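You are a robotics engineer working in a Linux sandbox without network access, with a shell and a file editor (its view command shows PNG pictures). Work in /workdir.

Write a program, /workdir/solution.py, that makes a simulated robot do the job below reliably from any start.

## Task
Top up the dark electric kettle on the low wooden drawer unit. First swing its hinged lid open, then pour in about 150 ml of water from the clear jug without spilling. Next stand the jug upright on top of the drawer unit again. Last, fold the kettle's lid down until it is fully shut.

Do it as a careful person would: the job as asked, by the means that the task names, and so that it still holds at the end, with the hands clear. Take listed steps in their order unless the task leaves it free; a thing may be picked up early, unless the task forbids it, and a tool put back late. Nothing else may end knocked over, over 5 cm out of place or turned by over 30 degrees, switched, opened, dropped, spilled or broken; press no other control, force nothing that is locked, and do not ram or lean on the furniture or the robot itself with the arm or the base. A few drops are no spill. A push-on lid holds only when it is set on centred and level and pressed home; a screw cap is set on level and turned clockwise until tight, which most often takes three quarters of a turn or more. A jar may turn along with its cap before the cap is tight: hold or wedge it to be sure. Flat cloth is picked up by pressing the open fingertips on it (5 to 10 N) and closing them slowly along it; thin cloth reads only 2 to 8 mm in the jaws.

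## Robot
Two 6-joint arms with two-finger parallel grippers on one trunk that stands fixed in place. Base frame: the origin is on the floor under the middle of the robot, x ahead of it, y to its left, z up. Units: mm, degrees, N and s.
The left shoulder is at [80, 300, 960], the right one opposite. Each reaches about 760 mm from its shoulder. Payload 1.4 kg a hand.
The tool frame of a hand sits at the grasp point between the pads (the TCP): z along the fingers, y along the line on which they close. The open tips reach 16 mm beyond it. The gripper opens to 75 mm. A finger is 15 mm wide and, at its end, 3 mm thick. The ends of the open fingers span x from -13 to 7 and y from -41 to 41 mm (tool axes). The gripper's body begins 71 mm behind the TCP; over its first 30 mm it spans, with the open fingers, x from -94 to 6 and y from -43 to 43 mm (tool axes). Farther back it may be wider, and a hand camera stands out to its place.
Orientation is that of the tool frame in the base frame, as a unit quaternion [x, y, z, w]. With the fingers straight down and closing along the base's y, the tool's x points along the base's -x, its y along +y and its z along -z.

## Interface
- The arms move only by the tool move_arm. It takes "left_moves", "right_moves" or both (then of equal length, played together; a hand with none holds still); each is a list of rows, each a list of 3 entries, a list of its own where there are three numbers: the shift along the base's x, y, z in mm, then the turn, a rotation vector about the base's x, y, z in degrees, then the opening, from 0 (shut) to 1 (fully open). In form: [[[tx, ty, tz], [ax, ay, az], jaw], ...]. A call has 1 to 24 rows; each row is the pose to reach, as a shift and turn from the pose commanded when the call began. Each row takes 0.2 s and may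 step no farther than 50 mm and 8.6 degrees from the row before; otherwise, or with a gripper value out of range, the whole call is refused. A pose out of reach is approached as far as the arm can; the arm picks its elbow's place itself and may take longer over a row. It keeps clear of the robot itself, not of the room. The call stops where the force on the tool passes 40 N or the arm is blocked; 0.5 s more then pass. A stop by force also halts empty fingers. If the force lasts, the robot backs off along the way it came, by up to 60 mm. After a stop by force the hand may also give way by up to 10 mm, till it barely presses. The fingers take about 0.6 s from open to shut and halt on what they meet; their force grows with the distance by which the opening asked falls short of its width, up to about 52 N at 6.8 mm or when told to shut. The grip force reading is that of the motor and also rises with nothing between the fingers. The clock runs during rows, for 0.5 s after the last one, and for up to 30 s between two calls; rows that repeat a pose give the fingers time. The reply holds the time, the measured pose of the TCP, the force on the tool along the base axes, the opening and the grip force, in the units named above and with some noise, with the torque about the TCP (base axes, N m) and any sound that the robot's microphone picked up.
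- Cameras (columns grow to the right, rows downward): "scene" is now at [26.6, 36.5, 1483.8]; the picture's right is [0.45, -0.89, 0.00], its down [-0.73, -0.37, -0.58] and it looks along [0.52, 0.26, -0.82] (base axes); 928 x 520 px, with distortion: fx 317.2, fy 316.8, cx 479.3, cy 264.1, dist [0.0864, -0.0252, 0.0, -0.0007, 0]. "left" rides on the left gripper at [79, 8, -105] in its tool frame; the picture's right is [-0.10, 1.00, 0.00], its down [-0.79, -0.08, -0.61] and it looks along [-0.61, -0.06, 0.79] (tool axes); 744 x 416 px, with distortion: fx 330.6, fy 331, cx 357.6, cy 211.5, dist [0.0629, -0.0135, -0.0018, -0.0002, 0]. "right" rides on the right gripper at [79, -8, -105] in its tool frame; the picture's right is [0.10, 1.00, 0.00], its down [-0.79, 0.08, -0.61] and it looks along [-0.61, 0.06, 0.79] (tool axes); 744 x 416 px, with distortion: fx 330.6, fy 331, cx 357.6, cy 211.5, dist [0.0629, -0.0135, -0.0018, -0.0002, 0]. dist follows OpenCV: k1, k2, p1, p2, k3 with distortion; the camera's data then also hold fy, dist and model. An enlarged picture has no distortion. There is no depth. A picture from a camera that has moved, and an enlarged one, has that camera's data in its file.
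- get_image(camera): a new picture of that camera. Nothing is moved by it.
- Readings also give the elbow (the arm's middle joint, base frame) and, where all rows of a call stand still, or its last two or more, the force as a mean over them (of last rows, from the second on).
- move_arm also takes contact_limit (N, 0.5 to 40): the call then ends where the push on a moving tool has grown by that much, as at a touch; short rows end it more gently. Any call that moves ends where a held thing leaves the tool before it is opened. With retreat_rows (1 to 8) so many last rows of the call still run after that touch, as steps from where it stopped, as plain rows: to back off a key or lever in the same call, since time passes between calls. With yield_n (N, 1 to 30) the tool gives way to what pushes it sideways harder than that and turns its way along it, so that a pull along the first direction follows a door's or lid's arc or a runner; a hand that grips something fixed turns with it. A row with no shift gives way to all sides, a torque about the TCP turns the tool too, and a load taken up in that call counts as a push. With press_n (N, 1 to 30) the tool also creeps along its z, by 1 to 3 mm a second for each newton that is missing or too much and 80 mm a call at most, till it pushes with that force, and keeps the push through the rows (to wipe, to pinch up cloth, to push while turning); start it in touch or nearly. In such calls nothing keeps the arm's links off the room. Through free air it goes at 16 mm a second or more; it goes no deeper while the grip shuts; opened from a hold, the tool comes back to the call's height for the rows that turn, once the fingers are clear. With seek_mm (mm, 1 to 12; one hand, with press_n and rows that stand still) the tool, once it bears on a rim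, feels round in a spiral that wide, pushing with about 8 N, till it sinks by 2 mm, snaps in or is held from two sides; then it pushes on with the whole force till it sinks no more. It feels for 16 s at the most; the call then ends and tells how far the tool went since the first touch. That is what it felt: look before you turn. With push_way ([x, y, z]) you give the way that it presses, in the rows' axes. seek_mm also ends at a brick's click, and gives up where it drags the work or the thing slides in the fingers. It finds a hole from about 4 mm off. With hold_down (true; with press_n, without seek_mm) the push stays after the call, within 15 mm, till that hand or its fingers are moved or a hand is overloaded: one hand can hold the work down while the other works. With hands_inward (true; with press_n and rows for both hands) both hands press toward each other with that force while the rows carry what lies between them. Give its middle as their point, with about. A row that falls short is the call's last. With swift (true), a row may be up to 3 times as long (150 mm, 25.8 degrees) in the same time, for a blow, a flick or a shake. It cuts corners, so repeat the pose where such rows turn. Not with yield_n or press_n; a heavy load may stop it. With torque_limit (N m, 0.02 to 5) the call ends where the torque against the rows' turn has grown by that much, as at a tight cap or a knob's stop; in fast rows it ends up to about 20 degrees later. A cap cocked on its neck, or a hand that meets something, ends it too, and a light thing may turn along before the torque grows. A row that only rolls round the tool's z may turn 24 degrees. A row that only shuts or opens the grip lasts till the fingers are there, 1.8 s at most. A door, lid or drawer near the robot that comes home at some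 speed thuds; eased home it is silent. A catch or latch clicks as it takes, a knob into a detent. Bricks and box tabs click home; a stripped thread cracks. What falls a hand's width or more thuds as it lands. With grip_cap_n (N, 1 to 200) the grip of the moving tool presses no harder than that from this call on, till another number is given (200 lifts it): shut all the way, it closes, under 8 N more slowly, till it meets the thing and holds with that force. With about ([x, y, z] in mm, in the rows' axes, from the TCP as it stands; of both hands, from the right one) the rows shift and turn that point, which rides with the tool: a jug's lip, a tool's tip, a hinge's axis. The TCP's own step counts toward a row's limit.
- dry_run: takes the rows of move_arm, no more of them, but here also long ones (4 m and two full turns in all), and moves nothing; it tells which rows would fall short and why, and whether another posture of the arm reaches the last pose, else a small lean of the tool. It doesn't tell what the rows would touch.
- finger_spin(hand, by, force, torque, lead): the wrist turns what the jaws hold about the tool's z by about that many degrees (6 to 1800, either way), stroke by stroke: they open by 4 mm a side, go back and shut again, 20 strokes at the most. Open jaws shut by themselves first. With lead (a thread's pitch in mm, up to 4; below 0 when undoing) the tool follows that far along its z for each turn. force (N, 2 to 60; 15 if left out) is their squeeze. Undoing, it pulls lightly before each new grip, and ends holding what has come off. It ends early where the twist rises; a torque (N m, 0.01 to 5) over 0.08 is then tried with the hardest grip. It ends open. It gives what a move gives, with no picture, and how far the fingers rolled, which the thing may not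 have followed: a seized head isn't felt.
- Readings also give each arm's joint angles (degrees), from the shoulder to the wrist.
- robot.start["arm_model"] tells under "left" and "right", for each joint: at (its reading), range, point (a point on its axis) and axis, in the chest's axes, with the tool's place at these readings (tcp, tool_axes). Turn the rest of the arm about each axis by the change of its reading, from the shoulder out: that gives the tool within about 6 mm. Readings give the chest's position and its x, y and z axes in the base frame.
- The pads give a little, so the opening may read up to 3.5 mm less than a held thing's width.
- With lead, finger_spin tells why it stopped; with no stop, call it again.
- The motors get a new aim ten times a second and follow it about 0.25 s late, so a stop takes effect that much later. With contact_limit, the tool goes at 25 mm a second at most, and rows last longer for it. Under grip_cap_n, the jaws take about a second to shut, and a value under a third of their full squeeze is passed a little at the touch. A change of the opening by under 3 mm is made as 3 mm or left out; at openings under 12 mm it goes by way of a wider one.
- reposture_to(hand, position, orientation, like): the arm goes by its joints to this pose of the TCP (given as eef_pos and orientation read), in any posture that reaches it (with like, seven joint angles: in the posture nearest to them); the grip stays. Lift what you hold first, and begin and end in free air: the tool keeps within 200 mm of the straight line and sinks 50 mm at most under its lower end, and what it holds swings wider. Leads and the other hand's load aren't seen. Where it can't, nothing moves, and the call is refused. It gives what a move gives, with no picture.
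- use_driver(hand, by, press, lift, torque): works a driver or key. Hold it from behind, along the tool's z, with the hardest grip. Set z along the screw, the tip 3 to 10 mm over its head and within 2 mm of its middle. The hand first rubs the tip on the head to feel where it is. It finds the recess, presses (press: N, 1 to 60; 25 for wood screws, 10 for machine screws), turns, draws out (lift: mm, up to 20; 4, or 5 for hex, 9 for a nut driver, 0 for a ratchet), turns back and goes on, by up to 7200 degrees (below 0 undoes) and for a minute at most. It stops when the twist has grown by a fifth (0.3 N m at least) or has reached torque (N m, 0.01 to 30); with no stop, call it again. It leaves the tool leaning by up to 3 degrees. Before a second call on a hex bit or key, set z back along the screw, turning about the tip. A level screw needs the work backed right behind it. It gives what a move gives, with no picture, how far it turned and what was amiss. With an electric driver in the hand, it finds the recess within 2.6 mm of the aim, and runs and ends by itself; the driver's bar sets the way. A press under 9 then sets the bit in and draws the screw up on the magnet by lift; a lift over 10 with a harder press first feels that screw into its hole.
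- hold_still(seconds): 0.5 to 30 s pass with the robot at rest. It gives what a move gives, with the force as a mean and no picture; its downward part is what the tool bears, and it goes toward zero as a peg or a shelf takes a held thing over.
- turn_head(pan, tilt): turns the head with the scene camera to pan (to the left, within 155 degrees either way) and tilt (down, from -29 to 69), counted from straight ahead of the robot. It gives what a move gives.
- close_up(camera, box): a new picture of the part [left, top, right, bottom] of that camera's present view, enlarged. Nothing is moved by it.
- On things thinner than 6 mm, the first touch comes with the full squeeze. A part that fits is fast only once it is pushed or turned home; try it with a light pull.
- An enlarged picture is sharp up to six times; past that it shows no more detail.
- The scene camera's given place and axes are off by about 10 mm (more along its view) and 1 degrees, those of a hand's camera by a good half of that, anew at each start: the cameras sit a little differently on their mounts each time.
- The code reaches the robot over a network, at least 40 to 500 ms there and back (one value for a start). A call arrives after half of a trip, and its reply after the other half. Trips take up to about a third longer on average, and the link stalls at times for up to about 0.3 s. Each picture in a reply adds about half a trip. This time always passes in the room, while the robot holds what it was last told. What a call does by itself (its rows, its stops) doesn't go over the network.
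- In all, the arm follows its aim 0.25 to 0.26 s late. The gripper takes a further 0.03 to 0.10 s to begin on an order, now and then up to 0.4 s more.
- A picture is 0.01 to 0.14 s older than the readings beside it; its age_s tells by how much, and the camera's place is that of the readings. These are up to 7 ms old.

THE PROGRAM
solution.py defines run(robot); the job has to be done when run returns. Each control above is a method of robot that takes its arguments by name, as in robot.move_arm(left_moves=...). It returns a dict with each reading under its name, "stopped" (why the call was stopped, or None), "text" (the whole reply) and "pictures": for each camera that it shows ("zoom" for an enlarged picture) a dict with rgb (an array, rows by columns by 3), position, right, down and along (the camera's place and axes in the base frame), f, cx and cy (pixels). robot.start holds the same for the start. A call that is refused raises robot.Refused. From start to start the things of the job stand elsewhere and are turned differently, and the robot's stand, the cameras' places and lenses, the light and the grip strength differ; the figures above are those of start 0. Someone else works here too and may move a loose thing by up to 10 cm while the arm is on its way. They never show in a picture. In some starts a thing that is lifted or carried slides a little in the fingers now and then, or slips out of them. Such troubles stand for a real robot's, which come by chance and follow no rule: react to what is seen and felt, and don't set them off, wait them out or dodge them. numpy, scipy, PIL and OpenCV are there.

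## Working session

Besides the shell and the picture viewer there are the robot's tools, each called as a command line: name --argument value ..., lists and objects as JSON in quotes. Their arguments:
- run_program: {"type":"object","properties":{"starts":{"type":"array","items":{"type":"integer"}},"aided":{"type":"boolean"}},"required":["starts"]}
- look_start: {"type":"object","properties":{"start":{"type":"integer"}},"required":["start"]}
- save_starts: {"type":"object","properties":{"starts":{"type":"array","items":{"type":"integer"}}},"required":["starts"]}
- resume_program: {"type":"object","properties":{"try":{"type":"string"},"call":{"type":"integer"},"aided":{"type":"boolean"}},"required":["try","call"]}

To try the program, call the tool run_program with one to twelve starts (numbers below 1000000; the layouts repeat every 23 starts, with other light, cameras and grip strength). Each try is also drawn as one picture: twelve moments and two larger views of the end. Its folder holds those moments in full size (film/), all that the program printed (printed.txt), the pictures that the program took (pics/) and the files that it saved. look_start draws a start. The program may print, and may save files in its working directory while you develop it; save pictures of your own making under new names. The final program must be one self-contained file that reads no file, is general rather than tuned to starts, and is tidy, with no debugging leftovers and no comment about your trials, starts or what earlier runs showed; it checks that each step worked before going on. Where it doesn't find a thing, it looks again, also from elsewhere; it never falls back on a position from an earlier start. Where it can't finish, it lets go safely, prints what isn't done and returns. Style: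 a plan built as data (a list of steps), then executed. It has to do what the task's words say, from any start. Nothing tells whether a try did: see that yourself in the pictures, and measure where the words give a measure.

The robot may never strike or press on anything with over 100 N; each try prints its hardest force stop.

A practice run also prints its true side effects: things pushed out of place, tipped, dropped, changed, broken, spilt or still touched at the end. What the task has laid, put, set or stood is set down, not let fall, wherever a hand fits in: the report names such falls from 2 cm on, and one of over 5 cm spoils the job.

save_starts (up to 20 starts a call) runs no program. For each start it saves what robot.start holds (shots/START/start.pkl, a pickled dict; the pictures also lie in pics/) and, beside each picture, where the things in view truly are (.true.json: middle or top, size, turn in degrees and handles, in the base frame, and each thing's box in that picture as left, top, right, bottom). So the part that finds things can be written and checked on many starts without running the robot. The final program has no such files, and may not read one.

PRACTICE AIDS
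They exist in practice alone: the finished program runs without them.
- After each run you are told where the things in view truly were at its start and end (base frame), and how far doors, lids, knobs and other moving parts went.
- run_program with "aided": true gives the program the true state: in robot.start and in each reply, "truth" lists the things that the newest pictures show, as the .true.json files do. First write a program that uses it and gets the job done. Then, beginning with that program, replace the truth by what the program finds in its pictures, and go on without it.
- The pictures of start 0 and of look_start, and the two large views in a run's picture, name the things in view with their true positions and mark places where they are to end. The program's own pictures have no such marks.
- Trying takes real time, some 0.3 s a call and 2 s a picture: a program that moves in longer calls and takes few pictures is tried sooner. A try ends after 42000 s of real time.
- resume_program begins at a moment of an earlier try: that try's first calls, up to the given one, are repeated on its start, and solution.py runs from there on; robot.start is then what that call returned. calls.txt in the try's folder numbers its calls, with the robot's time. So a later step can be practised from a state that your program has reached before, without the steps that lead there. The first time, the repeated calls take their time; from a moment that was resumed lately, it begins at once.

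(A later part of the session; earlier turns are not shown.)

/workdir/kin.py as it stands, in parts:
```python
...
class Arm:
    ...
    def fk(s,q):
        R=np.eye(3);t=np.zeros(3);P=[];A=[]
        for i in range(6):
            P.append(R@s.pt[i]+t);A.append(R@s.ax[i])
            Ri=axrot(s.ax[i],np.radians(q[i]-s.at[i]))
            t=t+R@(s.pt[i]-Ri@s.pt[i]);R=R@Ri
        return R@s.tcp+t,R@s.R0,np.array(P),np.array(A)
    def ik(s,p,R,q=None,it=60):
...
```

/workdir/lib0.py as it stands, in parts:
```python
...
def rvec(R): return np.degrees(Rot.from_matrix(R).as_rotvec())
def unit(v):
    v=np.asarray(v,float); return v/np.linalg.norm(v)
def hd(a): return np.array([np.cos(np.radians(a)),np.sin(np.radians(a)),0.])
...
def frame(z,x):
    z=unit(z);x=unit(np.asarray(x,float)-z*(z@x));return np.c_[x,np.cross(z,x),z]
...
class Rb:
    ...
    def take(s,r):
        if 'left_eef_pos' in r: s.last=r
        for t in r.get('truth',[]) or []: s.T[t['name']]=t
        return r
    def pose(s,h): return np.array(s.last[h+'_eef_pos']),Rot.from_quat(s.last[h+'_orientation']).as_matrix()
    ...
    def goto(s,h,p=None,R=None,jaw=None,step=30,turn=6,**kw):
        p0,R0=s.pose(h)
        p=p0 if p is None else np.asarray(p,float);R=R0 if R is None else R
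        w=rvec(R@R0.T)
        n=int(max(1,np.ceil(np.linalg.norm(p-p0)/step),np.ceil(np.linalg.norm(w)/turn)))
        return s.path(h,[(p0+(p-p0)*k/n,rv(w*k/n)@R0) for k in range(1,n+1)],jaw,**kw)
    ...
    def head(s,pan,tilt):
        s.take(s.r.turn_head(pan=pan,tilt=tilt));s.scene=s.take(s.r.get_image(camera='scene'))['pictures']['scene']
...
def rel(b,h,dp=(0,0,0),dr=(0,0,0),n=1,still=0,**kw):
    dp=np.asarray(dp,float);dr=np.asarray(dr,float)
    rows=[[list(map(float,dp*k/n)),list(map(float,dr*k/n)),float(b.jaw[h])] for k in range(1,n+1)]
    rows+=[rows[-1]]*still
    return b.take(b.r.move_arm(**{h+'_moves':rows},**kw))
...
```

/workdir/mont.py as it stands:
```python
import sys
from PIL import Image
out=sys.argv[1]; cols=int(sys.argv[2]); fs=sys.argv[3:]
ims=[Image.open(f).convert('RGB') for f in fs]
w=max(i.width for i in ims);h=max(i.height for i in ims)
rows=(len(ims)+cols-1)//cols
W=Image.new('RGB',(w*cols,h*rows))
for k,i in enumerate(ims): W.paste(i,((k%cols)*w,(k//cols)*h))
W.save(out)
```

View /workdir/pics/a.png

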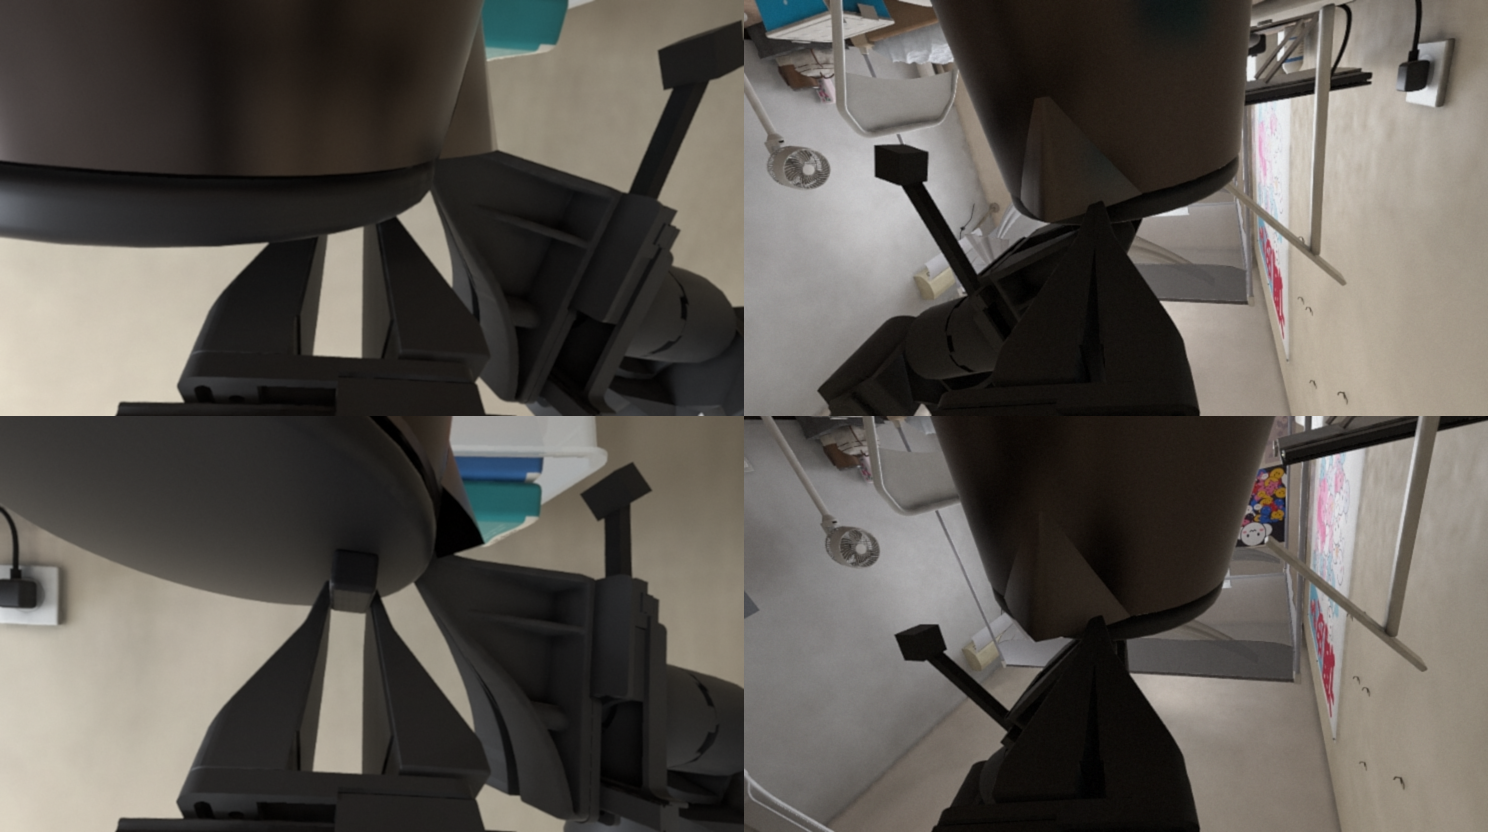

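```bash
cd /workdir; sed -n '/^def axrot/,/^def frame/p' kin.py | sed '$d' >> lib0.py; cat > e4.py <<'E'
def run(robot):
    b=Rb(robot);b.head(0,55)
    L=b.T['kettle lid'];kn=np.array(L['handles'][0]);pv=np.array(L['pivot']);ax=unit(L['axis']);c=np.array(L['centre'])
    d=np.cross(ax,Z);log=[]
    rng=np.random.default_rng(0)
    for h,az in (('left',-40),('right',25)):
        home=b.pose(h)
        th=np.radians(50);R=frame(-Z*np.cos(th)+hd(az)*np.sin(th),-Z)
        tip=np.array([7,0,16.]);p=np.r_[c[:2],836]-R@tip
        b.goto(h,b.pose(h)[0]+[-40,0,50]);b.goto(h,p+Z*45,R,jaw=0);b.goto(h,p+Z*15,R)
        pc,Rc=b.pose(h)
        A=Arm(robot.start,h)
        q0=np.array(b.last[h+'_joint angles'])[A.idx]
        K=np.array([80,80,80,15,15,15.])
        _,_,P,Ax=A.fk(q0);J=np.vstack([np.cross(Ax,pc-P).T/1000,Ax.T])
        b.goto(h,p,R,step=3);pc,Rc=p,R
        q0,_=A.ik(p,R,q0)
        for k in range(14):
            W=np.r_[rng.uniform(-1,1,2)*1.5,-min(4+k*2,rng.uniform(8,22)),rng.uniform(-.1,.1,3)]
            pn,Rn,_,_=A.fk(q0+np.degrees(J.T@W/K))
            rel(b,h,pn-pc,rvec(Rn@Rc.T),n=4,still=3);pc,Rc=pn,Rn
            r=b.last;log.append((h,pc,Rc,{k:v for k,v in r.items() if k not in('pictures','truth')}))
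            print(h,W[:3],r[h+'_force'],b.pose(h)[0]-p,rvec(b.pose(h)[1]@R.T),r['stopped'],b.T['electric kettle']['tilt'])
        rel(b,h,p+Z*40-pc,rvec(R@Rc.T),n=8)
        b.goto(h,home[0]+[-40,0,50],home[1])
    pickle.dump(log,open('log.pkl','wb'))
E
cat lib0.py e4.py > solution.py
cat > show.sh <<'E'
D=$(ls -d runs/* | tail -1); echo $D; cut -c1-${2:-260} $D/printed.txt | head -${1:-100}
E
```

```text
(no output)
```

run_program --starts '[0]' --aided true

```text
start 0: the program ran to its end; ended at 83 s after 42 calls; force stops 0; side effects: none; picture: runs/009_start0/film.png
truly, at the start (base frame, mm): kettle lid middle [533.0, -17.0, 830.0], turned to -0.0 degrees (shut 0.0, open 85.0); water jug middle [382.0, 80.0, 660.0], turned 54.0 degrees; electric kettle middle [551.0, -32.0, 719.0], turned -40.0 degrees; pedestal top top [607.0, 49.0, 600.0], turned -45.0 degrees; tissue pack middle [590.0, 187.0, 761.0], turned -137.0 degrees; tissue pack middle [590.0, 187.0, 726.0], turned -133.0 degrees; tissue pack middle [590.0, 187.0, 691.0], turned -137.0 degrees; tissue pack middle [590.0, 187.0, 656.0], turned -133.0 degrees; cup lid middle [700.0, -403.0, 894.0], turned -135.0 degrees; clear tub middle [598.0, 202.0, 670.0], turned -135.0 degrees; takeaway cup middle [700.0, -403.0, 805.0], turned -135.0 degrees; tissue pack middle [590.0, 187.0, 621.0], turned -137.0 degrees; small card box middle [757.0, -304.0, 767.0], turned -105.0 degrees; pedestal key middle [550.0, -234.0, 538.0], turned -135.0 degrees; pedestal lock middle [565.0, -222.0, 538.0], turned to 90.0 degrees (shut 0.0, open 90.0); kettle switch middle [617.0, -88.0, 639.0], turned to 0.0 degrees (shut 0.0, open 14.0)
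truly, at the end (base frame, mm): kettle lid middle [533.0, -17.0, 830.0], turned to -0.0 degrees (shut 0.0, open 85.0); water jug middle [382.0, 80.0, 660.0], turned 54.0 degrees; electric kettle middle [551.0, -32.0, 719.0], turned -40.0 degrees; pedestal top top [607.0, 49.0, 600.0], turned -45.0 degrees; tissue pack middle [590.0, 187.0, 761.0], turned -137.0 degrees; tissue pack middle [590.0, 187.0, 726.0], turned -133.0 degrees; cup lid middle [700.0, -403.0, 894.0], turned -135.0 degrees; tissue pack middle [590.0, 187.0, 691.0], turned -137.0 degrees; takeaway cup middle [700.0, -403.0, 805.0], turned -135.0 degrees; tissue pack middle [590.0, 187.0, 656.0], turned -133.0 degrees; clear tub middle [598.0, 202.0, 670.0], turned -135.0 degrees; tissue pack middle [590.0, 187.0, 621.0], turned -137.0 degrees; small card box middle [757.0, -304.0, 767.0], turned -105.0 degrees
truly, parts that move: kettle lid turns from 0 (shut) to 85 (open) degrees: -0 at the start, -0 to -0 on the way, -0 at the end; pedestal lock turns from 0 (shut) to 90 (open) degrees: 90 at the start, 90 to 90 on the way, 90 at the end; kettle switch turns from 0 (shut) to 14 (open) degrees: 0 at the start, 0 to 0 on the way, 0 at the end; pedestal top drawer slides from 0 (shut) to 330 (open) mm: 0 at the start, 0 to 0 on the way, 0 at the end
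left [ 0.4 -0.7 -4. ] [-0.7, 0.9, 5.3] [ 2.1 -6.   2.7] [-1.  -1.2 -0.5] None 0
left [ 0.3  0.7 -6. ] [-2.1, 1.6, 7.1] [ 4.  -3.7  1.9] [-0.9 -1.6 -0.7] None 0
left [ 1.1 -1.4 -8. ] [-2.2, 2.3, 7.0] [ 3.4 -8.9  1.4] [-1.6 -1.8 -1.2] None 0
left [-0.6 -0.2 -8.4] [-0.7, -0.2, 8.2] [ 3.  -9.4  1. ] [-1.6 -1.5 -1.3] None 0
left [  0.3  -0.3 -12. ] [-1.5, 1.0, 12.0] [ 3.8 -8.  -0.8] [-1.3 -1.7 -0.9] None 0
left [ 0.6 -0.3 -9.9] [-3.5, 1.8, 9.1] [ 5.5 -7.9  0.3] [-1.5 -1.9 -1.1] None 0
left [ -0.    1.2 -16. ] [0.0, -0.1, 15.7] [ 6.1 -5.8 -2.7] [-1.4 -2.1 -0.8] None 0
left [  0.3  -0.5 -13.5] [-0.6, 0.3, 12.0] [ 6.7 -7.4 -1.6] [-1.6 -2.5 -0.9] None 0
left [ -1.2   1.  -19. ] [-1.2, 1.2, 18.9] [ 3.6 -7.6 -5.3] [-1.5 -1.8 -1.3] None 0
left [ -0.5  -1.  -14.3] [-1.7, 2.1, 12.6] [  4.2 -12.3  -2. ] [-2.3 -2.4 -2.1] None 0
left [-0.3 -0.9 -9.3] [-0.6, 1.0, 8.4] [  4.8 -13.3   0.4] [-2.2 -2.5 -1.8] None 0
left [ -0.9   1.3 -13.1] [0.4, -0.3, 11.4] [ 6.4 -8.  -1.8] [-1.6 -1.9 -0.8] None 0
left [ -0.2   1.4 -15. ] [0.1, -1.0, 13.7] [ 9.2 -4.6 -2.4] [-1.6 -2.4 -0.3] None 0
left [  1.3  -0.1 -18.6] [1.0, 0.5, 15.8] [10.7 -6.5 -3.4] [-1.7 -3.  -0.3] None 0
right [-0.3  0.7 -4. ] [-3.3, -1.7, 5.3] [-1.   5.2 -4.1] [ 0.  -0.2  0.5] None 0
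right [ 1.3  1.4 -6. ] [-1.5, -0.8, 5.5] [ 1.   7.9 -4.6] [ 0.6 -0.8  0.8] None 0
right [-1.1  1.4 -8. ] [-0.6, -1.0, 6.6] [-0.9 10.7 -5.4] [ 0.9 -0.6  1. ] None 0
right [  0.9   1.3 -10. ] [-1.4, -1.6, 8.9] [ 0.9 10.1 -6.1] [ 0.9 -1.   0.9] None 0
right [ -1.4   0.7 -12. ] [-1.9, -1.9, 11.3] [ 0.1  9.2 -7.9] [ 0.9 -1.1  0.7] None 0
right [  0.8   0.  -14. ] [-1.3, 0.1, 12.7] [ 3.9  5.4 -8.1] [ 0.3 -1.4 -0.3] None 0
right [ -0.5  -0.2 -16. ] [-1.0, 0.6, 13.5] [ 3.6  5.4 -9.1] [ 0.4 -1.6 -0.1] None 0
right [ 1.2 -0.8 -9.7] [-2.1, 0.4, 7.5] [ 7.1  2.3 -6.2] [-0.2 -1.9 -0.8] None 0
right [  0.9   0.2 -12. ] [0.0, 0.7, 10.0] [ 5.5  4.1 -7.3] [ 0.  -1.7 -0.4] None 0
right [  1.4  -0.4 -15.7] [-1.4, 0.8, 13.5] [ 8.3  2.3 -8.9] [ 0.1 -2.  -0.8] None 0
right [-0.3  1.2 -8.6] [-0.2, -0.2, 6.1] [ 5.2 12.  -6. ] [ 1.4 -2.   0.7] None 0
right [-1.5 -0.4 -9.1] [1.6, 1.8, 7.1] [ 5.3  9.2 -6.7] [ 1.  -1.7  0.4] None 0
right [  1.3  -1.1 -20.1] [-0.8, 0.2, 17.0] [  9.8  -0.7 -11.6] [-0.2 -2.4 -1.1] None 0
right [ -0.    1.4 -18.9] [-0.3, -0.3, 15.4] [ 5.5 13.3 -9.8] [ 1.2 -2.4  0.7] None 0
```

```bash
cd /workdir; cat > fitk.py <<'E'
from kin import *
import glob,sys
np.set_printoptions(precision=2,suppress=True,linewidth=200)
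D=sorted(glob.glob('runs/*'))[-1]
log=pickle.load(open(D+'/log.pkl','rb'));st=pickle.load(open('shots/0/start.pkl','rb'))
for h in('left','right'):
    A=Arm(st,h);T=[];E=[]
    for hh,pc,Rc,r in log:
        if hh!=h:continue
        q=np.array(r[h+'_joint angles'])[A.idx];p,R,P,Ax=A.fk(q)
        J=np.vstack([np.cross(Ax,p-P).T/1000,Ax.T])
        qc,e=A.ik(pc,Rc,q)
        T.append(-J.T@np.r_[r[h+'_force'],r[h+'_ft_torque']]);E.append(np.radians(qc-q))
    T=np.array(T);E=np.array(E)
    print(h,p-r[h+'_eef_pos'])
    for j in range(6):
        k,c=np.polyfit(E[:,j],T[:,j],1);print(j,round(k,1),round(c,2),'res',np.std(T[:,j]-k*E[:,j]-c).round(3),'range',T[:,j].min().round(2),T[:,j].max().round(2))
E
python3 fitk.py
```

```text
left [ 181.05 -312.48  -96.43]
0 43.8 0.23 res 0.249 range -0.41 0.53
1 90.2 0.33 res 0.27 range 2.79 10.31
2 82.5 -0.34 res 0.465 range 1.68 6.73
3 11.4 -0.52 res 0.249 range 0.57 2.88
4 8.9 -0.09 res 0.071 range -0.04 0.25
5 10.7 -0.07 res 0.042 range -0.1 0.07
right [-0.04  0.09  0.18]
0 85.9 0.54 res 0.253 range -0.78 0.37
1 85.8 1.31 res 0.318 range 2.3 9.15
2 76.6 -0.45 res 0.294 range 0.69 6.25
3 11.0 -0.44 res 0.157 range 0.07 2.82
4 2.2 -0.01 res 0.111 range -0.2 0.14
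5 9.8 -0.01 res 0.037 range -0.09 0.08
```

```bash
cd /workdir; cat > e5.py <<'E'
def run(robot):
    b=Rb(robot);log=[]
    rng=np.random.default_rng(0)
    A={h:Arm(robot.start,h) for h in('left','right')}
    C={h:b.pose(h) for h in A}
    Q={h:A[h].ik(*C[h])[0] for h in A}
    def go(qs,n,still=1):
        kw={}
        for h in A:
            rows=[]
            for k in list(range(1,n+1))+[n]*still:
                p,R,_,_=A[h].fk(Q[h]+(qs[h]-Q[h])*k/n)
                rows.append([list(map(float,p-C[h][0])),list(map(float,rvec(R@C[h][1].T))),1.0])
            kw[h+'_moves']=rows;C[h]=(p,R);Q[h]=qs[h]
        r=b.take(robot.move_arm(**kw))
        log.append(({h:Q[h].copy() for h in A},{k:v for k,v in r.items() if k not in('pictures','truth')}))
        if r['stopped']:print(r['stopped'])
    for base in ([10,25,100,10,90,0],[10,45,65,10,90,0],[5,30,85,60,60,50]):
        base=np.array(base,float)
        go({h:base.copy() for h in A},14)
        for k in range(14):
            amp=np.array([2,2,2,6,6,6])*(1 if k%2 else 1.6)
            go({h:base+rng.uniform(-1,1,6)*amp for h in A},4,still=0 if k%3 else 2)
        r=b.take(robot.hold_still(seconds=2));log.append(({h:Q[h].copy() for h in A},{k:v for k,v in r.items() if k not in('pictures','truth')}))
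    pickle.dump((robot.start['arm_model'],robot.start['chest position'],log),open('log.pkl','wb'))
E
cat lib0.py e5.py > solution.py
```

```text
(no output)
```

run_program --starts '[0,7]'

```text
start 0: the program ran to its end; ended at 84 s after 48 calls; force stops 0; side effects: none; picture: runs/010_start0/film.png
truly, at the start (base frame, mm): kettle lid middle [533.0, -17.0, 830.0], turned to -0.0 degrees (shut 0.0, open 85.0); water jug middle [382.0, 80.0, 660.0], turned 54.0 degrees; electric kettle middle [551.0, -32.0, 719.0], turned -40.0 degrees; pedestal top top [607.0, 49.0, 600.0], turned -45.0 degrees; tissue pack middle [590.0, 187.0, 761.0], turned -137.0 degrees; tissue pack middle [590.0, 187.0, 726.0], turned -133.0 degrees; tissue pack middle [590.0, 187.0, 691.0], turned -137.0 degrees; tissue pack middle [590.0, 187.0, 656.0], turned -133.0 degrees; cup lid middle [700.0, -403.0, 894.0], turned -135.0 degrees; clear tub middle [598.0, 202.0, 670.0], turned -135.0 degrees; takeaway cup middle [700.0, -403.0, 805.0], turned -135.0 degrees; tissue pack middle [590.0, 187.0, 621.0], turned -137.0 degrees; small card box middle [757.0, -304.0, 767.0], turned -105.0 degrees; pedestal key middle [550.0, -234.0, 538.0], turned -135.0 degrees; pedestal lock middle [565.0, -222.0, 538.0], turned to 90.0 degrees (shut 0.0, open 90.0); kettle switch middle [617.0, -88.0, 639.0], turned to 0.0 degrees (shut 0.0, open 14.0)
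truly, at the end (base frame, mm): kettle lid middle [533.0, -17.0, 830.0], turned to -0.0 degrees (shut 0.0, open 85.0); water jug middle [382.0, 80.0, 660.0], turned 54.0 degrees; electric kettle middle [551.0, -32.0, 719.0], turned -40.0 degrees; pedestal top top [607.0, 49.0, 600.0], turned -45.0 degrees; tissue pack middle [590.0, 187.0, 761.0], turned -137.0 degrees; tissue pack middle [590.0, 187.0, 726.0], turned -133.0 degrees; tissue pack middle [590.0, 187.0, 691.0], turned -137.0 degrees; tissue pack middle [590.0, 187.0, 656.0], turned -133.0 degrees; clear tub middle [598.0, 202.0, 670.0], turned -135.0 degrees; tissue pack middle [590.0, 187.0, 621.0], turned -137.0 degrees; kettle switch middle [617.0, -88.0, 639.0], turned to 0.0 degrees (shut 0.0, open 14.0); kettle base middle [534.0, -18.0, 611.0], turned -40.0 degrees; takeaway cup middle [700.0, -403.0, 805.0], turned -135.0 degrees; small card box middle [757.0, -304.0, 767.0], turned -105.0 degrees; pedestal key middle [550.0, -234.0, 538.0], turned -135.0 degrees; pedestal lock middle [565.0, -222.0, 538.0], turned to 90.0 degrees (shut 0.0, open 90.0)
truly, parts that move: kettle lid turns from 0 (shut) to 85 (open) degrees: -0 at the start, -0 to -0 on the way, -0 at the end; pedestal lock turns from 0 (shut) to 90 (open) degrees: 90 at the start, 90 to 90 on the way, 90 at the end; kettle switch turns from 0 (shut) to 14 (open) degrees: 0 at the start, 0 to 0 on the way, 0 at the end; desk lamp head turns from 0 (shut) to 60 (open) degrees: 48 at the start, 48 to 48 on the way, 48 at the end; desk lamp power button slides from 0 (shut) to 2 (open) mm: -0 at the start, -0 to -0 on the way, -0 at the end

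start 7: the program ran to its end; ended at 104 s after 48 calls; force stops 0; side effects: none; picture: runs/010_start7/film.png
truly, at the start (base frame, mm): kettle lid middle [568.0, 19.0, 830.0], turned to -0.0 degrees (shut 0.0, open 85.0); water jug middle [431.0, 117.0, 660.0], turned 40.0 degrees; electric kettle middle [586.0, 4.0, 719.0], turned -40.0 degrees; tissue pack middle [626.0, 223.0, 761.0], turned -137.0 degrees; tissue pack middle [626.0, 223.0, 726.0], turned -133.0 degrees; tissue pack middle [626.0, 223.0, 691.0], turned -137.0 degrees; tissue pack middle [626.0, 223.0, 656.0], turned -133.0 degrees; clear tub middle [633.0, 237.0, 670.0], turned -135.0 degrees; cup lid middle [735.0, -368.0, 894.0], turned -135.0 degrees; takeaway cup middle [735.0, -368.0, 805.0], turned -135.0 degrees; tissue pack middle [626.0, 223.0, 621.0], turned -137.0 degrees; pedestal key middle [586.0, -199.0, 538.0], turned -135.0 degrees; small card box middle [792.0, -269.0, 767.0], turned -105.0 degrees; pedestal lock middle [601.0, -187.0, 538.0], turned to 90.0 degrees (shut 0.0, open 90.0); kettle base middle [569.0, 18.0, 611.0], turned -40.0 degrees
truly, at the end (base frame, mm): kettle lid middle [568.0, 19.0, 830.0], turned to -0.0 degrees (shut 0.0, open 85.0); water jug middle [431.0, 117.0, 660.0], turned 40.0 degrees; electric kettle middle [586.0, 4.0, 719.0], turned -40.0 degrees; tissue pack middle [626.0, 223.0, 761.0], turned -137.0 degrees; tissue pack middle [626.0, 223.0, 726.0], turned -133.0 degrees; tissue pack middle [626.0, 223.0, 691.0], turned -137.0 degrees; tissue pack middle [626.0, 223.0, 656.0], turned -133.0 degrees; clear tub middle [633.0, 237.0, 670.0], turned -135.0 degrees; tissue pack middle [626.0, 223.0, 621.0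], turned -137.0 degrees; kettle base middle [569.0, 18.0, 611.0], turned -40.0 degrees; takeaway cup middle [735.0, -368.0, 805.0], turned -135.0 degrees; small card box middle [792.0, -269.0, 767.0], turned -105.0 degrees; pedestal key middle [586.0, -199.0, 538.0], turned -135.0 degrees; pedestal lock middle [601.0, -187.0, 538.0], turned to 90.0 degrees (shut 0.0, open 90.0)
truly, parts that move: kettle lid turns from 0 (shut) to 85 (open) degrees: -0 at the start, -0 to -0 on the way, -0 at the end; pedestal lock turns from 0 (shut) to 90 (open) degrees: 90 at the start, 90 to 90 on the way, 90 at the end; desk lamp power button slides from 0 (shut) to 2 (open) mm: -0 at the start, -0 to -0 on the way, -0 at the end; desk lamp head turns from 0 (shut) to 60 (open) degrees: 48 at the start, 48 to 48 on the way, 48 at the end
```

```bash
cd /workdir; cat > fitf.py <<'E'
from kin import *
import glob,sys
np.set_printoptions(precision=2,suppress=True,linewidth=200)
for D in sorted(glob.glob('runs/*'))[-2:]:
  m,c,log=pickle.load(open(D+'/log.pkl','rb'))
  for h in('left','right'):
    A=Arm({'arm_model':m,'chest position':c},h)
    qc=np.array([l[0][h] for l in log]);q=np.array([np.array(l[1][h+'_joint angles'])[A.idx] for l in log])
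    e=qc-q;dq=np.diff(q,axis=0,prepend=q[:1]*0)
    err=[np.linalg.norm(A.fk(qq)[0]-l[1][h+'_eef_pos']) for qq,l in zip(q,log)]
    print(D,h,'fk err',np.max(err).round(1),'drift in hold',dq[15],dq[31])
    for j in range(6):
        s=''
        for blk in range(3):
            I=np.arange(blk*16+1,blk*16+15)
            P=I[dq[I,j]>0.25];N=I[dq[I,j]<-0.25]
            s+=' | + %5.2f±%.2f - %5.2f±%.2f'%(e[P,j].mean(),e[P,j].std(),e[N,j].mean(),e[N,j].std())
        print(j,s)
E
python3 fitf.py 2>/dev/null
```

```text
runs/010_start0 left fk err 1.0 drift in hold [ 0.  -0.1  0.1 -0.1  0.   0. ] [0. 0. 0. 0. 0. 0.]
0  | +  0.21±0.09 - -0.23±0.04 | +  0.15±0.07 - -0.24±0.07 | +  0.23±0.05 - -0.25±0.12
1  | +  0.59±0.13 - -0.89±0.15 | +  0.77±0.05 - -0.97±0.28 | +  0.53±0.26 - -1.14±0.18
2  | +  0.31±0.19 - -0.53±0.21 | +  0.22±0.28 - -0.37±0.24 | +  0.12±0.28 - -0.10±0.19
3  | +  0.52±0.22 - -0.43±0.33 | +  0.61±0.25 - -0.61±0.33 | +  0.17±0.36 - -0.33±0.26
4  | +  0.47±0.11 - -0.30±0.19 | +  0.31±0.10 - -0.15±0.12 | +  0.42±0.14 - -0.42±0.17
5  | +  0.30±0.18 - -0.44±0.20 | +  0.37±0.07 - -0.50±0.09 | +  0.32±0.15 - -0.33±0.09
runs/010_start0 right fk err 1.2 drift in hold [ 0.   0.   0.   0.  -0.1  0. ] [ 0.   0.  -0.1  0.   0.1  0. ]
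0  | +  0.22±0.04 - -0.19±0.11 | +  0.27±0.05 - -0.12±0.08 | +  0.24±0.10 - -0.17±0.12
1  | +  0.64±0.11 - -0.78±0.20 | +  0.75±0.22 - -0.77±0.17 | +  0.59±0.22 - -0.76±0.14
2  | +  0.34±0.15 - -0.37±0.12 | + -0.15±0.21 - -0.52±0.27 | +  0.12±0.43 - -0.56±0.39
3  | +  0.31±0.16 - -0.58±0.34 | +  0.40±0.24 - -0.46±0.41 | +  0.35±0.29 - -0.17±0.33
4  | +  0.50±0.12 - -0.22±0.19 | +  0.42±0.08 - -0.09±0.10 | +  0.43±0.15 - -0.49±0.14
5  | +  0.34±0.16 - -0.33±0.16 | +  0.42±0.07 - -0.37±0.16 | +  0.34±0.17 - -0.31±0.14
runs/010_start7 left fk err 1.3 drift in hold [0. 0. 0. 0. 0. 0.] [ 0.   0.   0.   0.  -0.1  0. ]
0  | +  0.19±0.05 - -0.11±0.08 | +  0.17±0.07 - -0.13±0.07 | +  0.13±0.09 - -0.16±0.08
1  | +  0.59±0.04 - -0.86±0.09 | +  0.70±0.03 - -1.02±0.20 | +  0.42±0.13 - -0.84±0.12
2  | +  0.40±0.11 - -0.37±0.20 | +  0.42±0.26 - -0.30±0.24 | +  0.36±0.10 - -0.09±0.19
3  | +  0.47±0.12 - -0.49±0.25 | +  0.43±0.15 - -0.49±0.21 | +  0.17±0.31 - -0.50±0.11
4  | +  0.30±0.16 - -0.24±0.12 | +  0.34±0.18 - -0.25±0.20 | +  0.37±0.10 - -0.57±0.12
5  | +  0.25±0.07 - -0.17±0.08 | +  0.24±0.10 - -0.26±0.09 | +  0.41±0.10 - -0.35±0.11
runs/010_start7 right fk err 1.2 drift in hold [0. 0. 0. 0. 0. 0.] [0.  0.  0.  0.  0.1 0. ]
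0  | +  0.22±0.06 - -0.20±0.08 | +  0.17±0.04 - -0.18±0.03 | +  0.24±0.03 - -0.16±0.05
1  | +  0.66±0.04 - -0.89±0.08 | +  0.97±0.04 - -0.91±0.35 | +  0.57±0.08 - -0.73±0.06
2  | +  0.36±0.12 - -0.47±0.12 | +  0.22±0.32 - -0.52±0.29 | +  0.05±0.19 - -0.45±0.31
3  | +  0.28±0.26 - -0.32±0.32 | +  0.35±0.23 - -0.51±0.24 | +  0.30±0.21 - -0.17±0.15
4  | +  0.38±0.18 - -0.27±0.11 | +  0.38±0.20 - -0.21±0.08 | +  0.43±0.07 - -0.41±0.13
5  | +  0.26±0.09 - -0.35±0.17 | +  0.31±0.12 - -0.31±0.11 | +  0.26±0.10 - -0.22±0.13
```

```bash
cd /workdir; cat > lib1.py <<'E'
import numpy as np, pickle, time
from scipy.spatial.transform import Rotation as Rot
np.set_printoptions(precision=1,suppress=True,linewidth=200)
def rv(v): return Rot.from_rotvec(np.radians(v)).as_matrix()
def rvec(R): return np.degrees(Rot.from_matrix(R).as_rotvec())
def unit(v):
    v=np.asarray(v,float); return v/np.linalg.norm(v)
def hd(a): return np.array([np.cos(np.radians(a)),np.sin(np.radians(a)),0.])
Z=np.array([0,0,1.])
def frame(z,x):
    z=unit(z);x=unit(np.asarray(x,float)-z*(z@x));return np.c_[x,np.cross(z,x),z]
def proj(p,X):
    d=np.asarray(X,float)-p['position']
    x,y,z=d@p['right'],d@p['down'],d@p['along']
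    return p['cx']+p['f']*x/z,p['cy']+p['f']*y/z
def axrot(a,t):
    c,s=np.cos(t),np.sin(t);x,y,z=a;C=1-c
    return np.array([[c+x*x*C,x*y*C-z*s,x*z*C+y*s],[y*x*C+z*s,c+y*y*C,y*z*C-x*s],[z*x*C-y*s,z*y*C+x*s,c+z*z*C]])
STIFF=np.array([80,80,80,10,10,10.]);STICK=np.array([.19,.72,.33,.42,.3,.3])
class Arm:
    def __init__(s,b,side):
        start=b.r.start;s.b=b;s.side=side
        m=b.model[side]; c=np.array(start['chest position'])
        s.idx=[i for i in range(7) if np.linalg.norm(m['axis'][i])>0.5]
        s.at=np.array(m['at'])[s.idx]; s.rng=np.array(m['range'])[s.idx]
        s.pt=np.array(m['point'])[s.idx]+c; s.ax=np.array([unit(m['axis'][i]) for i in s.idx])
        s.tcp=np.array(m['tcp'])+c; s.R0=Rot.from_matrix(np.array(m['tool_axes']).T).as_matrix()
        s.jaw=1.;s.aim=s.q();s.way=np.zeros(6);s.bias=np.zeros(6)
    def get(s,k): return s.b.last[s.side+'_'+k]
    def pose(s): return np.array(s.get('eef_pos')),Rot.from_quat(s.get('orientation')).as_matrix()
    def q(s): return s.ik(*s.pose(),np.array(s.get('joint angles'))[s.idx])[0]
    def fk(s,q):
        R=np.eye(3);t=np.zeros(3);P=[];A=[]
        for i in range(6):
            P.append(R@s.pt[i]+t);A.append(R@s.ax[i])
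            Ri=axrot(s.ax[i],np.radians(q[i]-s.at[i]))
            t=t+R@(s.pt[i]-Ri@s.pt[i]);R=R@Ri
        return R@s.tcp+t,R@s.R0,np.array(P),np.array(A)
    def ik(s,p,R,q,it=60):
        q=np.array(q,float)
        for k in range(it):
            p0,R0,P,A=s.fk(q)
            e=np.r_[p-p0,200*Rot.from_matrix(R@R0.T).as_rotvec()]
            if np.linalg.norm(e)<0.03:break
            J=np.vstack([np.cross(A,p0-P).T,200*A.T])
            d=np.degrees(np.linalg.solve(J.T@J+25*np.eye(6),J.T@e))
            d*=min(1,15/np.abs(d).max())
            q=np.clip(q+d,s.rng[:,0]+1,s.rng[:,1]-1)
        return q,np.linalg.norm(e)
    def give(s,q,F,M=(0,0,0),at=(0,0,0)):
        p,R,P,A=s.fk(q)
        return np.degrees((np.cross(A,p+R@np.array(at,float)-P)@np.array(F,float)/1000+A@np.array(M,float))/STIFF)
    def drive(s,aims,jaw=None,**kw):
        if jaw is not None:s.jaw=jaw
        while len(aims):
            part,aims=aims[:24],aims[24:]
            p0,R0=s.fk(s.aim)[:2];rows=[]
            for q in part:
                p,R=s.fk(q)[:2];rows.append([list(map(float,p-p0)),list(map(float,rvec(R@R0.T))),float(s.jaw)])
            r=s.b.take(s.b.r.move_arm(**{s.side+'_moves':rows},**kw))
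            s.aim=np.array(part[-1])
            if r['stopped']:
                print('STOP',r['stopped']);s.aim=s.q();break
        return r
    def ramp(s,aim,n=3,still=0,**kw):
        return s.drive([s.aim+(aim-s.aim)*k/n for k in list(range(1,n+1))+[n]*still],**kw)
    def line(s,p,R=None,step=30,turn=6):
        p0,R0=s.pose();R=R0 if R is None else R;w=rvec(R@R0.T)
        n=int(max(2,np.ceil(np.linalg.norm(p-p0)/step),np.ceil(np.linalg.norm(w)/turn)))
        return [(p0+(p-p0)*k/n,rv(w*k/n)@R0) for k in range(1,n+1)]
    def follow(s,poses,**kw):
        q=s.q();aims=[]
        for p,R in poses:
            qn,e=s.ik(p,R,q)
            if e>2:print('IK',e)
            s.way=np.where(np.abs(qn-q)>0.02,np.sign(qn-q),s.way);q=qn
            aims.append(q+s.way*STICK+s.bias)
        s.goal=q
        return s.drive(aims,**kw)
    def goto(s,p,R=None,step=30,turn=6,tol=None,**kw):
        R=s.pose()[1] if R is None else R
        r=s.follow(s.line(np.asarray(p,float),R,step,turn),**kw)
        if tol:s.settle(tol)
        return r
    def settle(s,tol,tries=5):
        pg=s.fk(s.goal)[0]
        for k in range(tries):
            if np.linalg.norm(s.pose()[0]-pg)<tol:break
            e=s.goal-s.q();way=np.where(np.abs(e)>0.07,np.sign(e),s.way)
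            aim=s.aim+e*(np.abs(e)>0.07)+(way-s.way)*STICK*0.8;s.way=way
            s.ramp(aim,1,1)
class Rb:
    def __init__(s,robot):
        s.r=robot;s.T={};s.model=robot.start['arm_model']
        s.take(robot.start)
        s.scene=robot.start['pictures'].get('scene')
        s.L=Arm(s,'left');s.R=Arm(s,'right')
    def take(s,r):
        if 'left_eef_pos' in r: s.last=r
        for t in r.get('truth',[]) or []: s.T[t['name']]=t
        return r
    def zoom(s,X,mm=130):
        p=s.scene;u,v=proj(p,X);hh=mm*p['f']/np.linalg.norm(np.asarray(X)-p['position'])
        return s.take(s.r.close_up(camera='scene',box=[int(u-hh*1.78),int(v-hh),int(u+hh*1.78),int(v+hh)]))['pictures']['zoom']
    def head(s,pan,tilt):
        s.take(s.r.turn_head(pan=pan,tilt=tilt));s.scene=s.take(s.r.get_image(camera='scene'))['pictures']['scene']
def two(b,tag):
    r=b.last;l=b.T['kettle lid'];k=b.T['electric kettle']
    f=lambda v:' '.join('%.1f'%x for x in v)
    print(tag,'t',r['clock'],'|L',f(r['left_eef_pos']),':',f(r['left_force']),'|R',f(r['right_eef_pos']),':',f(r['right_force']),':',f(r['right_ft_torque']),'w',r['right_width'],'|lid',l['now'],'K',f(k['centre']),k['tilt'],*[x for x in r['text'].split('\n') if not x.startswith(('left','right','chest','head','clock'))])
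E
cat > e6.py <<'E'
def run(robot):
    b=Rb(robot);b.head(0,55)
    L=b.T['kettle lid'];kn=np.array(L['handles'][0]);pv=np.array(L['pivot']);ax=unit(L['axis']);c=np.array(L['centre'])
    d=np.cross(ax,Z);l,r=b.L,b.R
    th=np.radians(65)
    R=frame(-Z*np.cos(th)+d*np.sin(th),-Z)
    tip=np.array([7,0,16.])
    sp=c-d*81-ax*4;sp[2]=822
    p=sp-R@tip
    l.goto(l.pose()[0]+[-40,0,50]);l.goto(p+Z*40-d*20,R,jaw=0);l.goto(p+Z*10,R,tol=1)
    be=np.radians(25)
    Rr=frame(ax*np.cos(be)-Z*np.sin(be),-Z)
    pk=kn+Z*(16*np.sin(be)+7*np.cos(be)-5)
    r.goto(pk-ax*70+Z*25,Rr,jaw=0.4);r.goto(pk+Z*6,Rr,step=15,tol=1)
    r.goto(pk-Z*6,Rr,step=4);two(b,'touch')
    r.ramp(r.aim,1,1,jaw=0);two(b,'grip')
    l.goto(p-Z*4,R,step=4);two(b,'touch')
    robot.get_image(camera='right');robot.get_image(camera='left')
    ql=l.q();a0=l.aim.copy()
    for H in (6,12,18):
        l.ramp(a0+l.give(ql,-Z*H,at=tip),5);two(b,H)
    robot.get_image(camera='right');robot.get_image(camera='left')
    qr=r.q()
    for F in range(2,26,1):
        r.ramp(qr+r.give(qr,Z*F,ax*min(0.7,F*0.08),at=(0,0,8)),2,0);two(b,F)
        if b.T['kettle lid']['now']>2 or b.T['electric kettle']['tilt']>5:break
    robot.get_image(camera='right');robot.get_image(camera='left')
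    b.take(robot.hold_still(seconds=1));two(b,'end')
E
cat lib1.py e6.py > solution.py
```

```text
(no output)
```

run_program --starts '[0]' --aided true

```text
start 0: the program ran to its end; ended at 42 s after 39 calls; force stops 0; side effects: kettle is still touched; kettle lid is still touched; picture: runs/011_start0/film.png
truly, at the start (base frame, mm): kettle lid middle [533.0, -17.0, 830.0], turned to -0.0 degrees (shut 0.0, open 85.0); water jug middle [382.0, 80.0, 660.0], turned 54.0 degrees; electric kettle middle [551.0, -32.0, 719.0], turned -40.0 degrees; pedestal top top [607.0, 49.0, 600.0], turned -45.0 degrees; tissue pack middle [590.0, 187.0, 761.0], turned -137.0 degrees; tissue pack middle [590.0, 187.0, 726.0], turned -133.0 degrees; tissue pack middle [590.0, 187.0, 691.0], turned -137.0 degrees; tissue pack middle [590.0, 187.0, 656.0], turned -133.0 degrees; cup lid middle [700.0, -403.0, 894.0], turned -135.0 degrees; clear tub middle [598.0, 202.0, 670.0], turned -135.0 degrees; takeaway cup middle [700.0, -403.0, 805.0], turned -135.0 degrees; tissue pack middle [590.0, 187.0, 621.0], turned -137.0 degrees; small card box middle [757.0, -304.0, 767.0], turned -105.0 degrees; pedestal key middle [550.0, -234.0, 538.0], turned -135.0 degrees; pedestal lock middle [565.0, -222.0, 538.0], turned to 90.0 degrees (shut 0.0, open 90.0); kettle switch middle [617.0, -88.0, 639.0], turned to 0.0 degrees (shut 0.0, open 14.0)
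truly, at the end (base frame, mm): kettle lid middle [531.0, -11.0, 841.0], turned to 8.1 degrees (shut 0.0, open 85.0); water jug middle [382.0, 80.0, 660.0], turned 54.0 degrees; electric kettle middle [550.0, -30.0, 722.0], turned -41.0 degrees; tissue pack middle [590.0, 187.0, 761.0], turned -137.0 degrees; tissue pack middle [590.0, 187.0, 726.0], turned -133.0 degrees; tissue pack middle [590.0, 187.0, 691.0], turned -137.0 degrees; kettle base middle [534.0, -18.0, 612.0], turned -40.0 degrees; tissue pack middle [590.0, 187.0, 656.0], turned -133.0 degrees; clear tub middle [598.0, 202.0, 670.0], turned -135.0 degrees; pedestal top drawer middle [553.0, -5.0, 488.0], slid to 0.0 (shut 0.0, open 330.0); kettle base cord middle [777.0, 14.0, 615.0]; kettle base plug middle [875.0, 98.0, 720.0], turned -45.0 degrees; pedestal key middle [550.0, -234.0, 538.0], turned -135.0 degrees; small card box middle [757.0, -304.0, 767.0], turned -105.0 degrees
truly, parts that move: kettle lid turns from 0 (shut) to 85 (open) degrees: -0 at the start, -0 to 8.1 on the way, 8.1 at the end; pedestal lock turns from 0 (shut) to 90 (open) degrees: 90 at the start, 90 to 90 on the way, 90 at the end; kettle switch turns from 0 (shut) to 14 (open) degrees: 0 at the start, 0 to 0 on the way, 0 at the end; pedestal top drawer slides from 0 (shut) to 330 (open) mm: 0 at the start, 0 to 0 on the way, 0 at the end; desk lamp power button slides from 0 (shut) to 2 (open) mm: -0 at the start, -0 to -0 on the way, -0 at the end
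845.9 : 0.3 -0.9 2.2 : -0.1 0.1 0.0 w 14.5 |lid 0.0 K 550.0 -32.0 720.0 0
touch t 21.8 |L 461.4 38.9 834.8 : -0.1 0.3 2.7 |R 503.0 8.6 845.9 : 0.2 0.8 1.7 : 0.0 0.2 0.1 w 14.5 |lid 0.0 K 550.0 -32.0 720.0 0
6 t 23.7 |L 460.0 37.8 832.4 : 0.6 -0.5 8.0 |R 503.0 8.5 845.9 : 0.2 1.1 1.7 : -0.1 0.1 0.1 w 14.5 |lid 0.0 K 550.0 -32.0 720.0 0
12 t 25.3 |L 458.6 39.7 828.9 : -0.5 0.3 13.3 |R 503.0 8.6 845.8 : 1.1 0.7 1.6 : -0.2 0.2 -0.0 w 14.5 |lid 0.0 K 550.0 -32.0 720.0 0
18 t 26.9 |L 456.6 40.5 825.1 : 0.3 -1.2 17.5 |R 503.1 8.7 845.6 : 0.3 0.9 0.7 : 0.0 0.0 -0.0 w 14.5 |lid 0.0 K 550.0 -32.0 719.0 0
2 t 28.2 |L 456.5 40.6 825.1 : 1.8 -0.9 16.9 |R 503.3 9.5 846.7 : -1.0 -0.1 -2.3 : -0.0 -0.2 0.0 w 14.5 |lid 0.1 K 550.0 -32.0 719.0 0
3 t 29.2 |L 456.5 40.6 825.0 : 1.4 -0.2 16.5 |R 503.7 9.2 847.1 : 1.9 0.6 -3.8 : -0.0 -0.2 0.1 w 14.5 |lid 0.1 K 550.0 -32.0 719.0 0
4 t 30.2 |L 456.5 40.6 825.0 : 0.9 -0.9 17.7 |R 503.8 9.3 847.1 : 0.5 -0.3 -2.4 : -0.2 -0.2 0.1 w 14.5 |lid 0.1 K 550.0 -32.0 720.0 0
5 t 31.2 |L 456.5 40.6 825.0 : -0.2 -0.8 18.1 |R 504.0 9.0 847.4 : -2.4 -1.1 -3.6 : -0.3 -0.1 0.0 w 14.5 |lid 0.1 K 550.0 -32.0 720.0 0
6 t 32.2 |L 456.5 40.6 825.0 : 1.4 -0.2 18.0 |R 503.9 9.5 847.7 : -1.7 -1.1 -4.4 : -0.3 -0.2 0.0 w 14.5 |lid 0.1 K 550.0 -32.0 720.0 0
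7 t 33.2 |L 456.5 40.6 825.0 : 0.9 -0.7 17.4 |R 504.1 9.2 848.2 : -1.5 -1.3 -6.0 : -0.4 -0.3 0.0 w 14.5 |lid 0.1 K 550.0 -32.0 720.0 0
8 t 34.1 |L 456.5 40.6 825.0 : 0.4 -0.6 17.9 |R 503.9 9.5 848.5 : -1.2 -0.3 -7.5 : -0.3 -0.3 0.1 w 14.5 |lid 0.1 K 550.0 -32.0 720.0 0
9 t 35.1 |L 456.4 40.6 825.0 : 1.8 -0.6 16.5 |R 504.0 10.1 848.9 : -0.2 -0.8 -8.2 : -0.4 -0.2 0.1 w 14.5 |lid 0.1 K 550.0 -32.0 720.0 0
10 t 36.1 |L 456.4 40.6 825.0 : 0.5 -0.9 17.7 |R 503.6 10.9 849.4 : -0.6 -1.7 -8.5 : -0.4 -0.3 0.1 w 14.5 |lid 0.2 K 550.0 -32.0 720.0 0
11 t 37.1 |L 456.4 40.6 825.0 : 0.7 0.0 16.6 |R 504.1 10.5 849.8 : -0.2 -0.6 -9.7 : -0.5 -0.2 0.0 w 14.5 |lid 0.2 K 550.0 -32.0 720.0 0
12 t 38.1 |L 456.4 40.6 824.9 : 1.0 0.3 16.8 |R 504.2 10.2 850.1 : -1.0 -1.1 -10.2 : -0.5 -0.0 0.1 w 14.5 |lid 0.2 K 550.0 -32.0 720.0 0
13 t 39.1 |L 456.4 40.6 824.9 : 0.2 -1.1 17.2 |R 504.1 11.1 850.7 : -0.5 -0.8 -12.1 : -0.6 0.1 0.1 w 14.5 |lid 0.4 K 550.0 -32.0 720.0 0
14 t 40.1 |L 456.1 40.8 824.6 : 0.4 0.6 17.5 |R 504.9 15.4 864.7 : -1.2 -2.4 -7.2 : -0.1 0.8 0.2 w 14.5 |lid 8.0 K 550.0 -30.0 722.0 2
end t 42.0 |L 456.1 40.8 824.6 : 0.9 -0.7 17.7 |R 505.0 15.5 864.9 : -2.5 -4.1 -8.9 : -0.1 0.7 0.1 w 14.5 |lid 8.1 K 550.0 -30.0 722.0 2
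```

```bash
cd /workdir; bash show.sh 14; D=$(ls -d runs/* | tail -1);  python3 mont.py pics/a.png 2 $(ls $D/pics/*.png | grep -v -e 000_ -e scene -e zoom| tail -6)
```

```text
runs/011_start0
touch t 19.2 |L 458.8 39.1 844.4 : 0.7 2.0 -2.7 |R 501.0 10.3 845.5 : -1.5 0.3 3.2 : -0.0 0.1 -0.0 w 29.6 |lid -0.0 K 551.0 -32.0 719.0 0
grip t 20.4 |L 458.8 39.1 844.4 : 0.4 1.1 -1.3 |R 503.0 8.6 845.9 : 0.3 -0.9 2.2 : -0.1 0.1 0.0 w 14.5 |lid 0.0 K 550.0 -32.0 720.0 0
touch t 21.8 |L 461.4 38.9 834.8 : -0.1 0.3 2.7 |R 503.0 8.6 845.9 : 0.2 0.8 1.7 : 0.0 0.2 0.1 w 14.5 |lid 0.0 K 550.0 -32.0 720.0 0
6 t 23.7 |L 460.0 37.8 832.4 : 0.6 -0.5 8.0 |R 503.0 8.5 845.9 : 0.2 1.1 1.7 : -0.1 0.1 0.1 w 14.5 |lid 0.0 K 550.0 -32.0 720.0 0
12 t 25.3 |L 458.6 39.7 828.9 : -0.5 0.3 13.3 |R 503.0 8.6 845.8 : 1.1 0.7 1.6 : -0.2 0.2 -0.0 w 14.5 |lid 0.0 K 550.0 -32.0 720.0 0
18 t 26.9 |L 456.6 40.5 825.1 : 0.3 -1.2 17.5 |R 503.1 8.7 845.6 : 0.3 0.9 0.7 : 0.0 0.0 -0.0 w 14.5 |lid 0.0 K 550.0 -32.0 719.0 0
2 t 28.2 |L 456.5 40.6 825.1 : 1.8 -0.9 16.9 |R 503.3 9.5 846.7 : -1.0 -0.1 -2.3 : -0.0 -0.2 0.0 w 14.5 |lid 0.1 K 550.0 -32.0 719.0 0
3 t 29.2 |L 456.5 40.6 825.0 : 1.4 -0.2 16.5 |R 503.7 9.2 847.1 : 1.9 0.6 -3.8 : -0.0 -0.2 0.1 w 14.5 |lid 0.1 K 550.0 -32.0 719.0 0
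4 t 30.2 |L 456.5 40.6 825.0 : 0.9 -0.9 17.7 |R 503.8 9.3 847.1 : 0.5 -0.3 -2.4 : -0.2 -0.2 0.1 w 14.5 |lid 0.1 K 550.0 -32.0 720.0 0
5 t 31.2 |L 456.5 40.6 825.0 : -0.2 -0.8 18.1 |R 504.0 9.0 847.4 : -2.4 -1.1 -3.6 : -0.3 -0.1 0.0 w 14.5 |lid 0.1 K 550.0 -32.0 720.0 0
6 t 32.2 |L 456.5 40.6 825.0 : 1.4 -0.2 18.0 |R 503.9 9.5 847.7 : -1.7 -1.1 -4.4 : -0.3 -0.2 0.0 w 14.5 |lid 0.1 K 550.0 -32.0 720.0 0
7 t 33.2 |L 456.5 40.6 825.0 : 0.9 -0.7 17.4 |R 504.1 9.2 848.2 : -1.5 -1.3 -6.0 : -0.4 -0.3 0.0 w 14.5 |lid 0.1 K 550.0 -32.0 720.0 0
8 t 34.1 |L 456.5 40.6 825.0 : 0.4 -0.6 17.9 |R 503.9 9.5 848.5 : -1.2 -0.3 -7.5 : -0.3 -0.3 0.1 w 14.5 |lid 0.1 K 550.0 -32.0 720.0 0
9 t 35.1 |L 456.4 40.6 825.0 : 1.8 -0.6 16.5 |R 504.0 10.1 848.9 : -0.2 -0.8 -8.2 : -0.4 -0.2 0.1 w 14.5 |lid 0.1 K 550.0 -32.0 720.0 0
```

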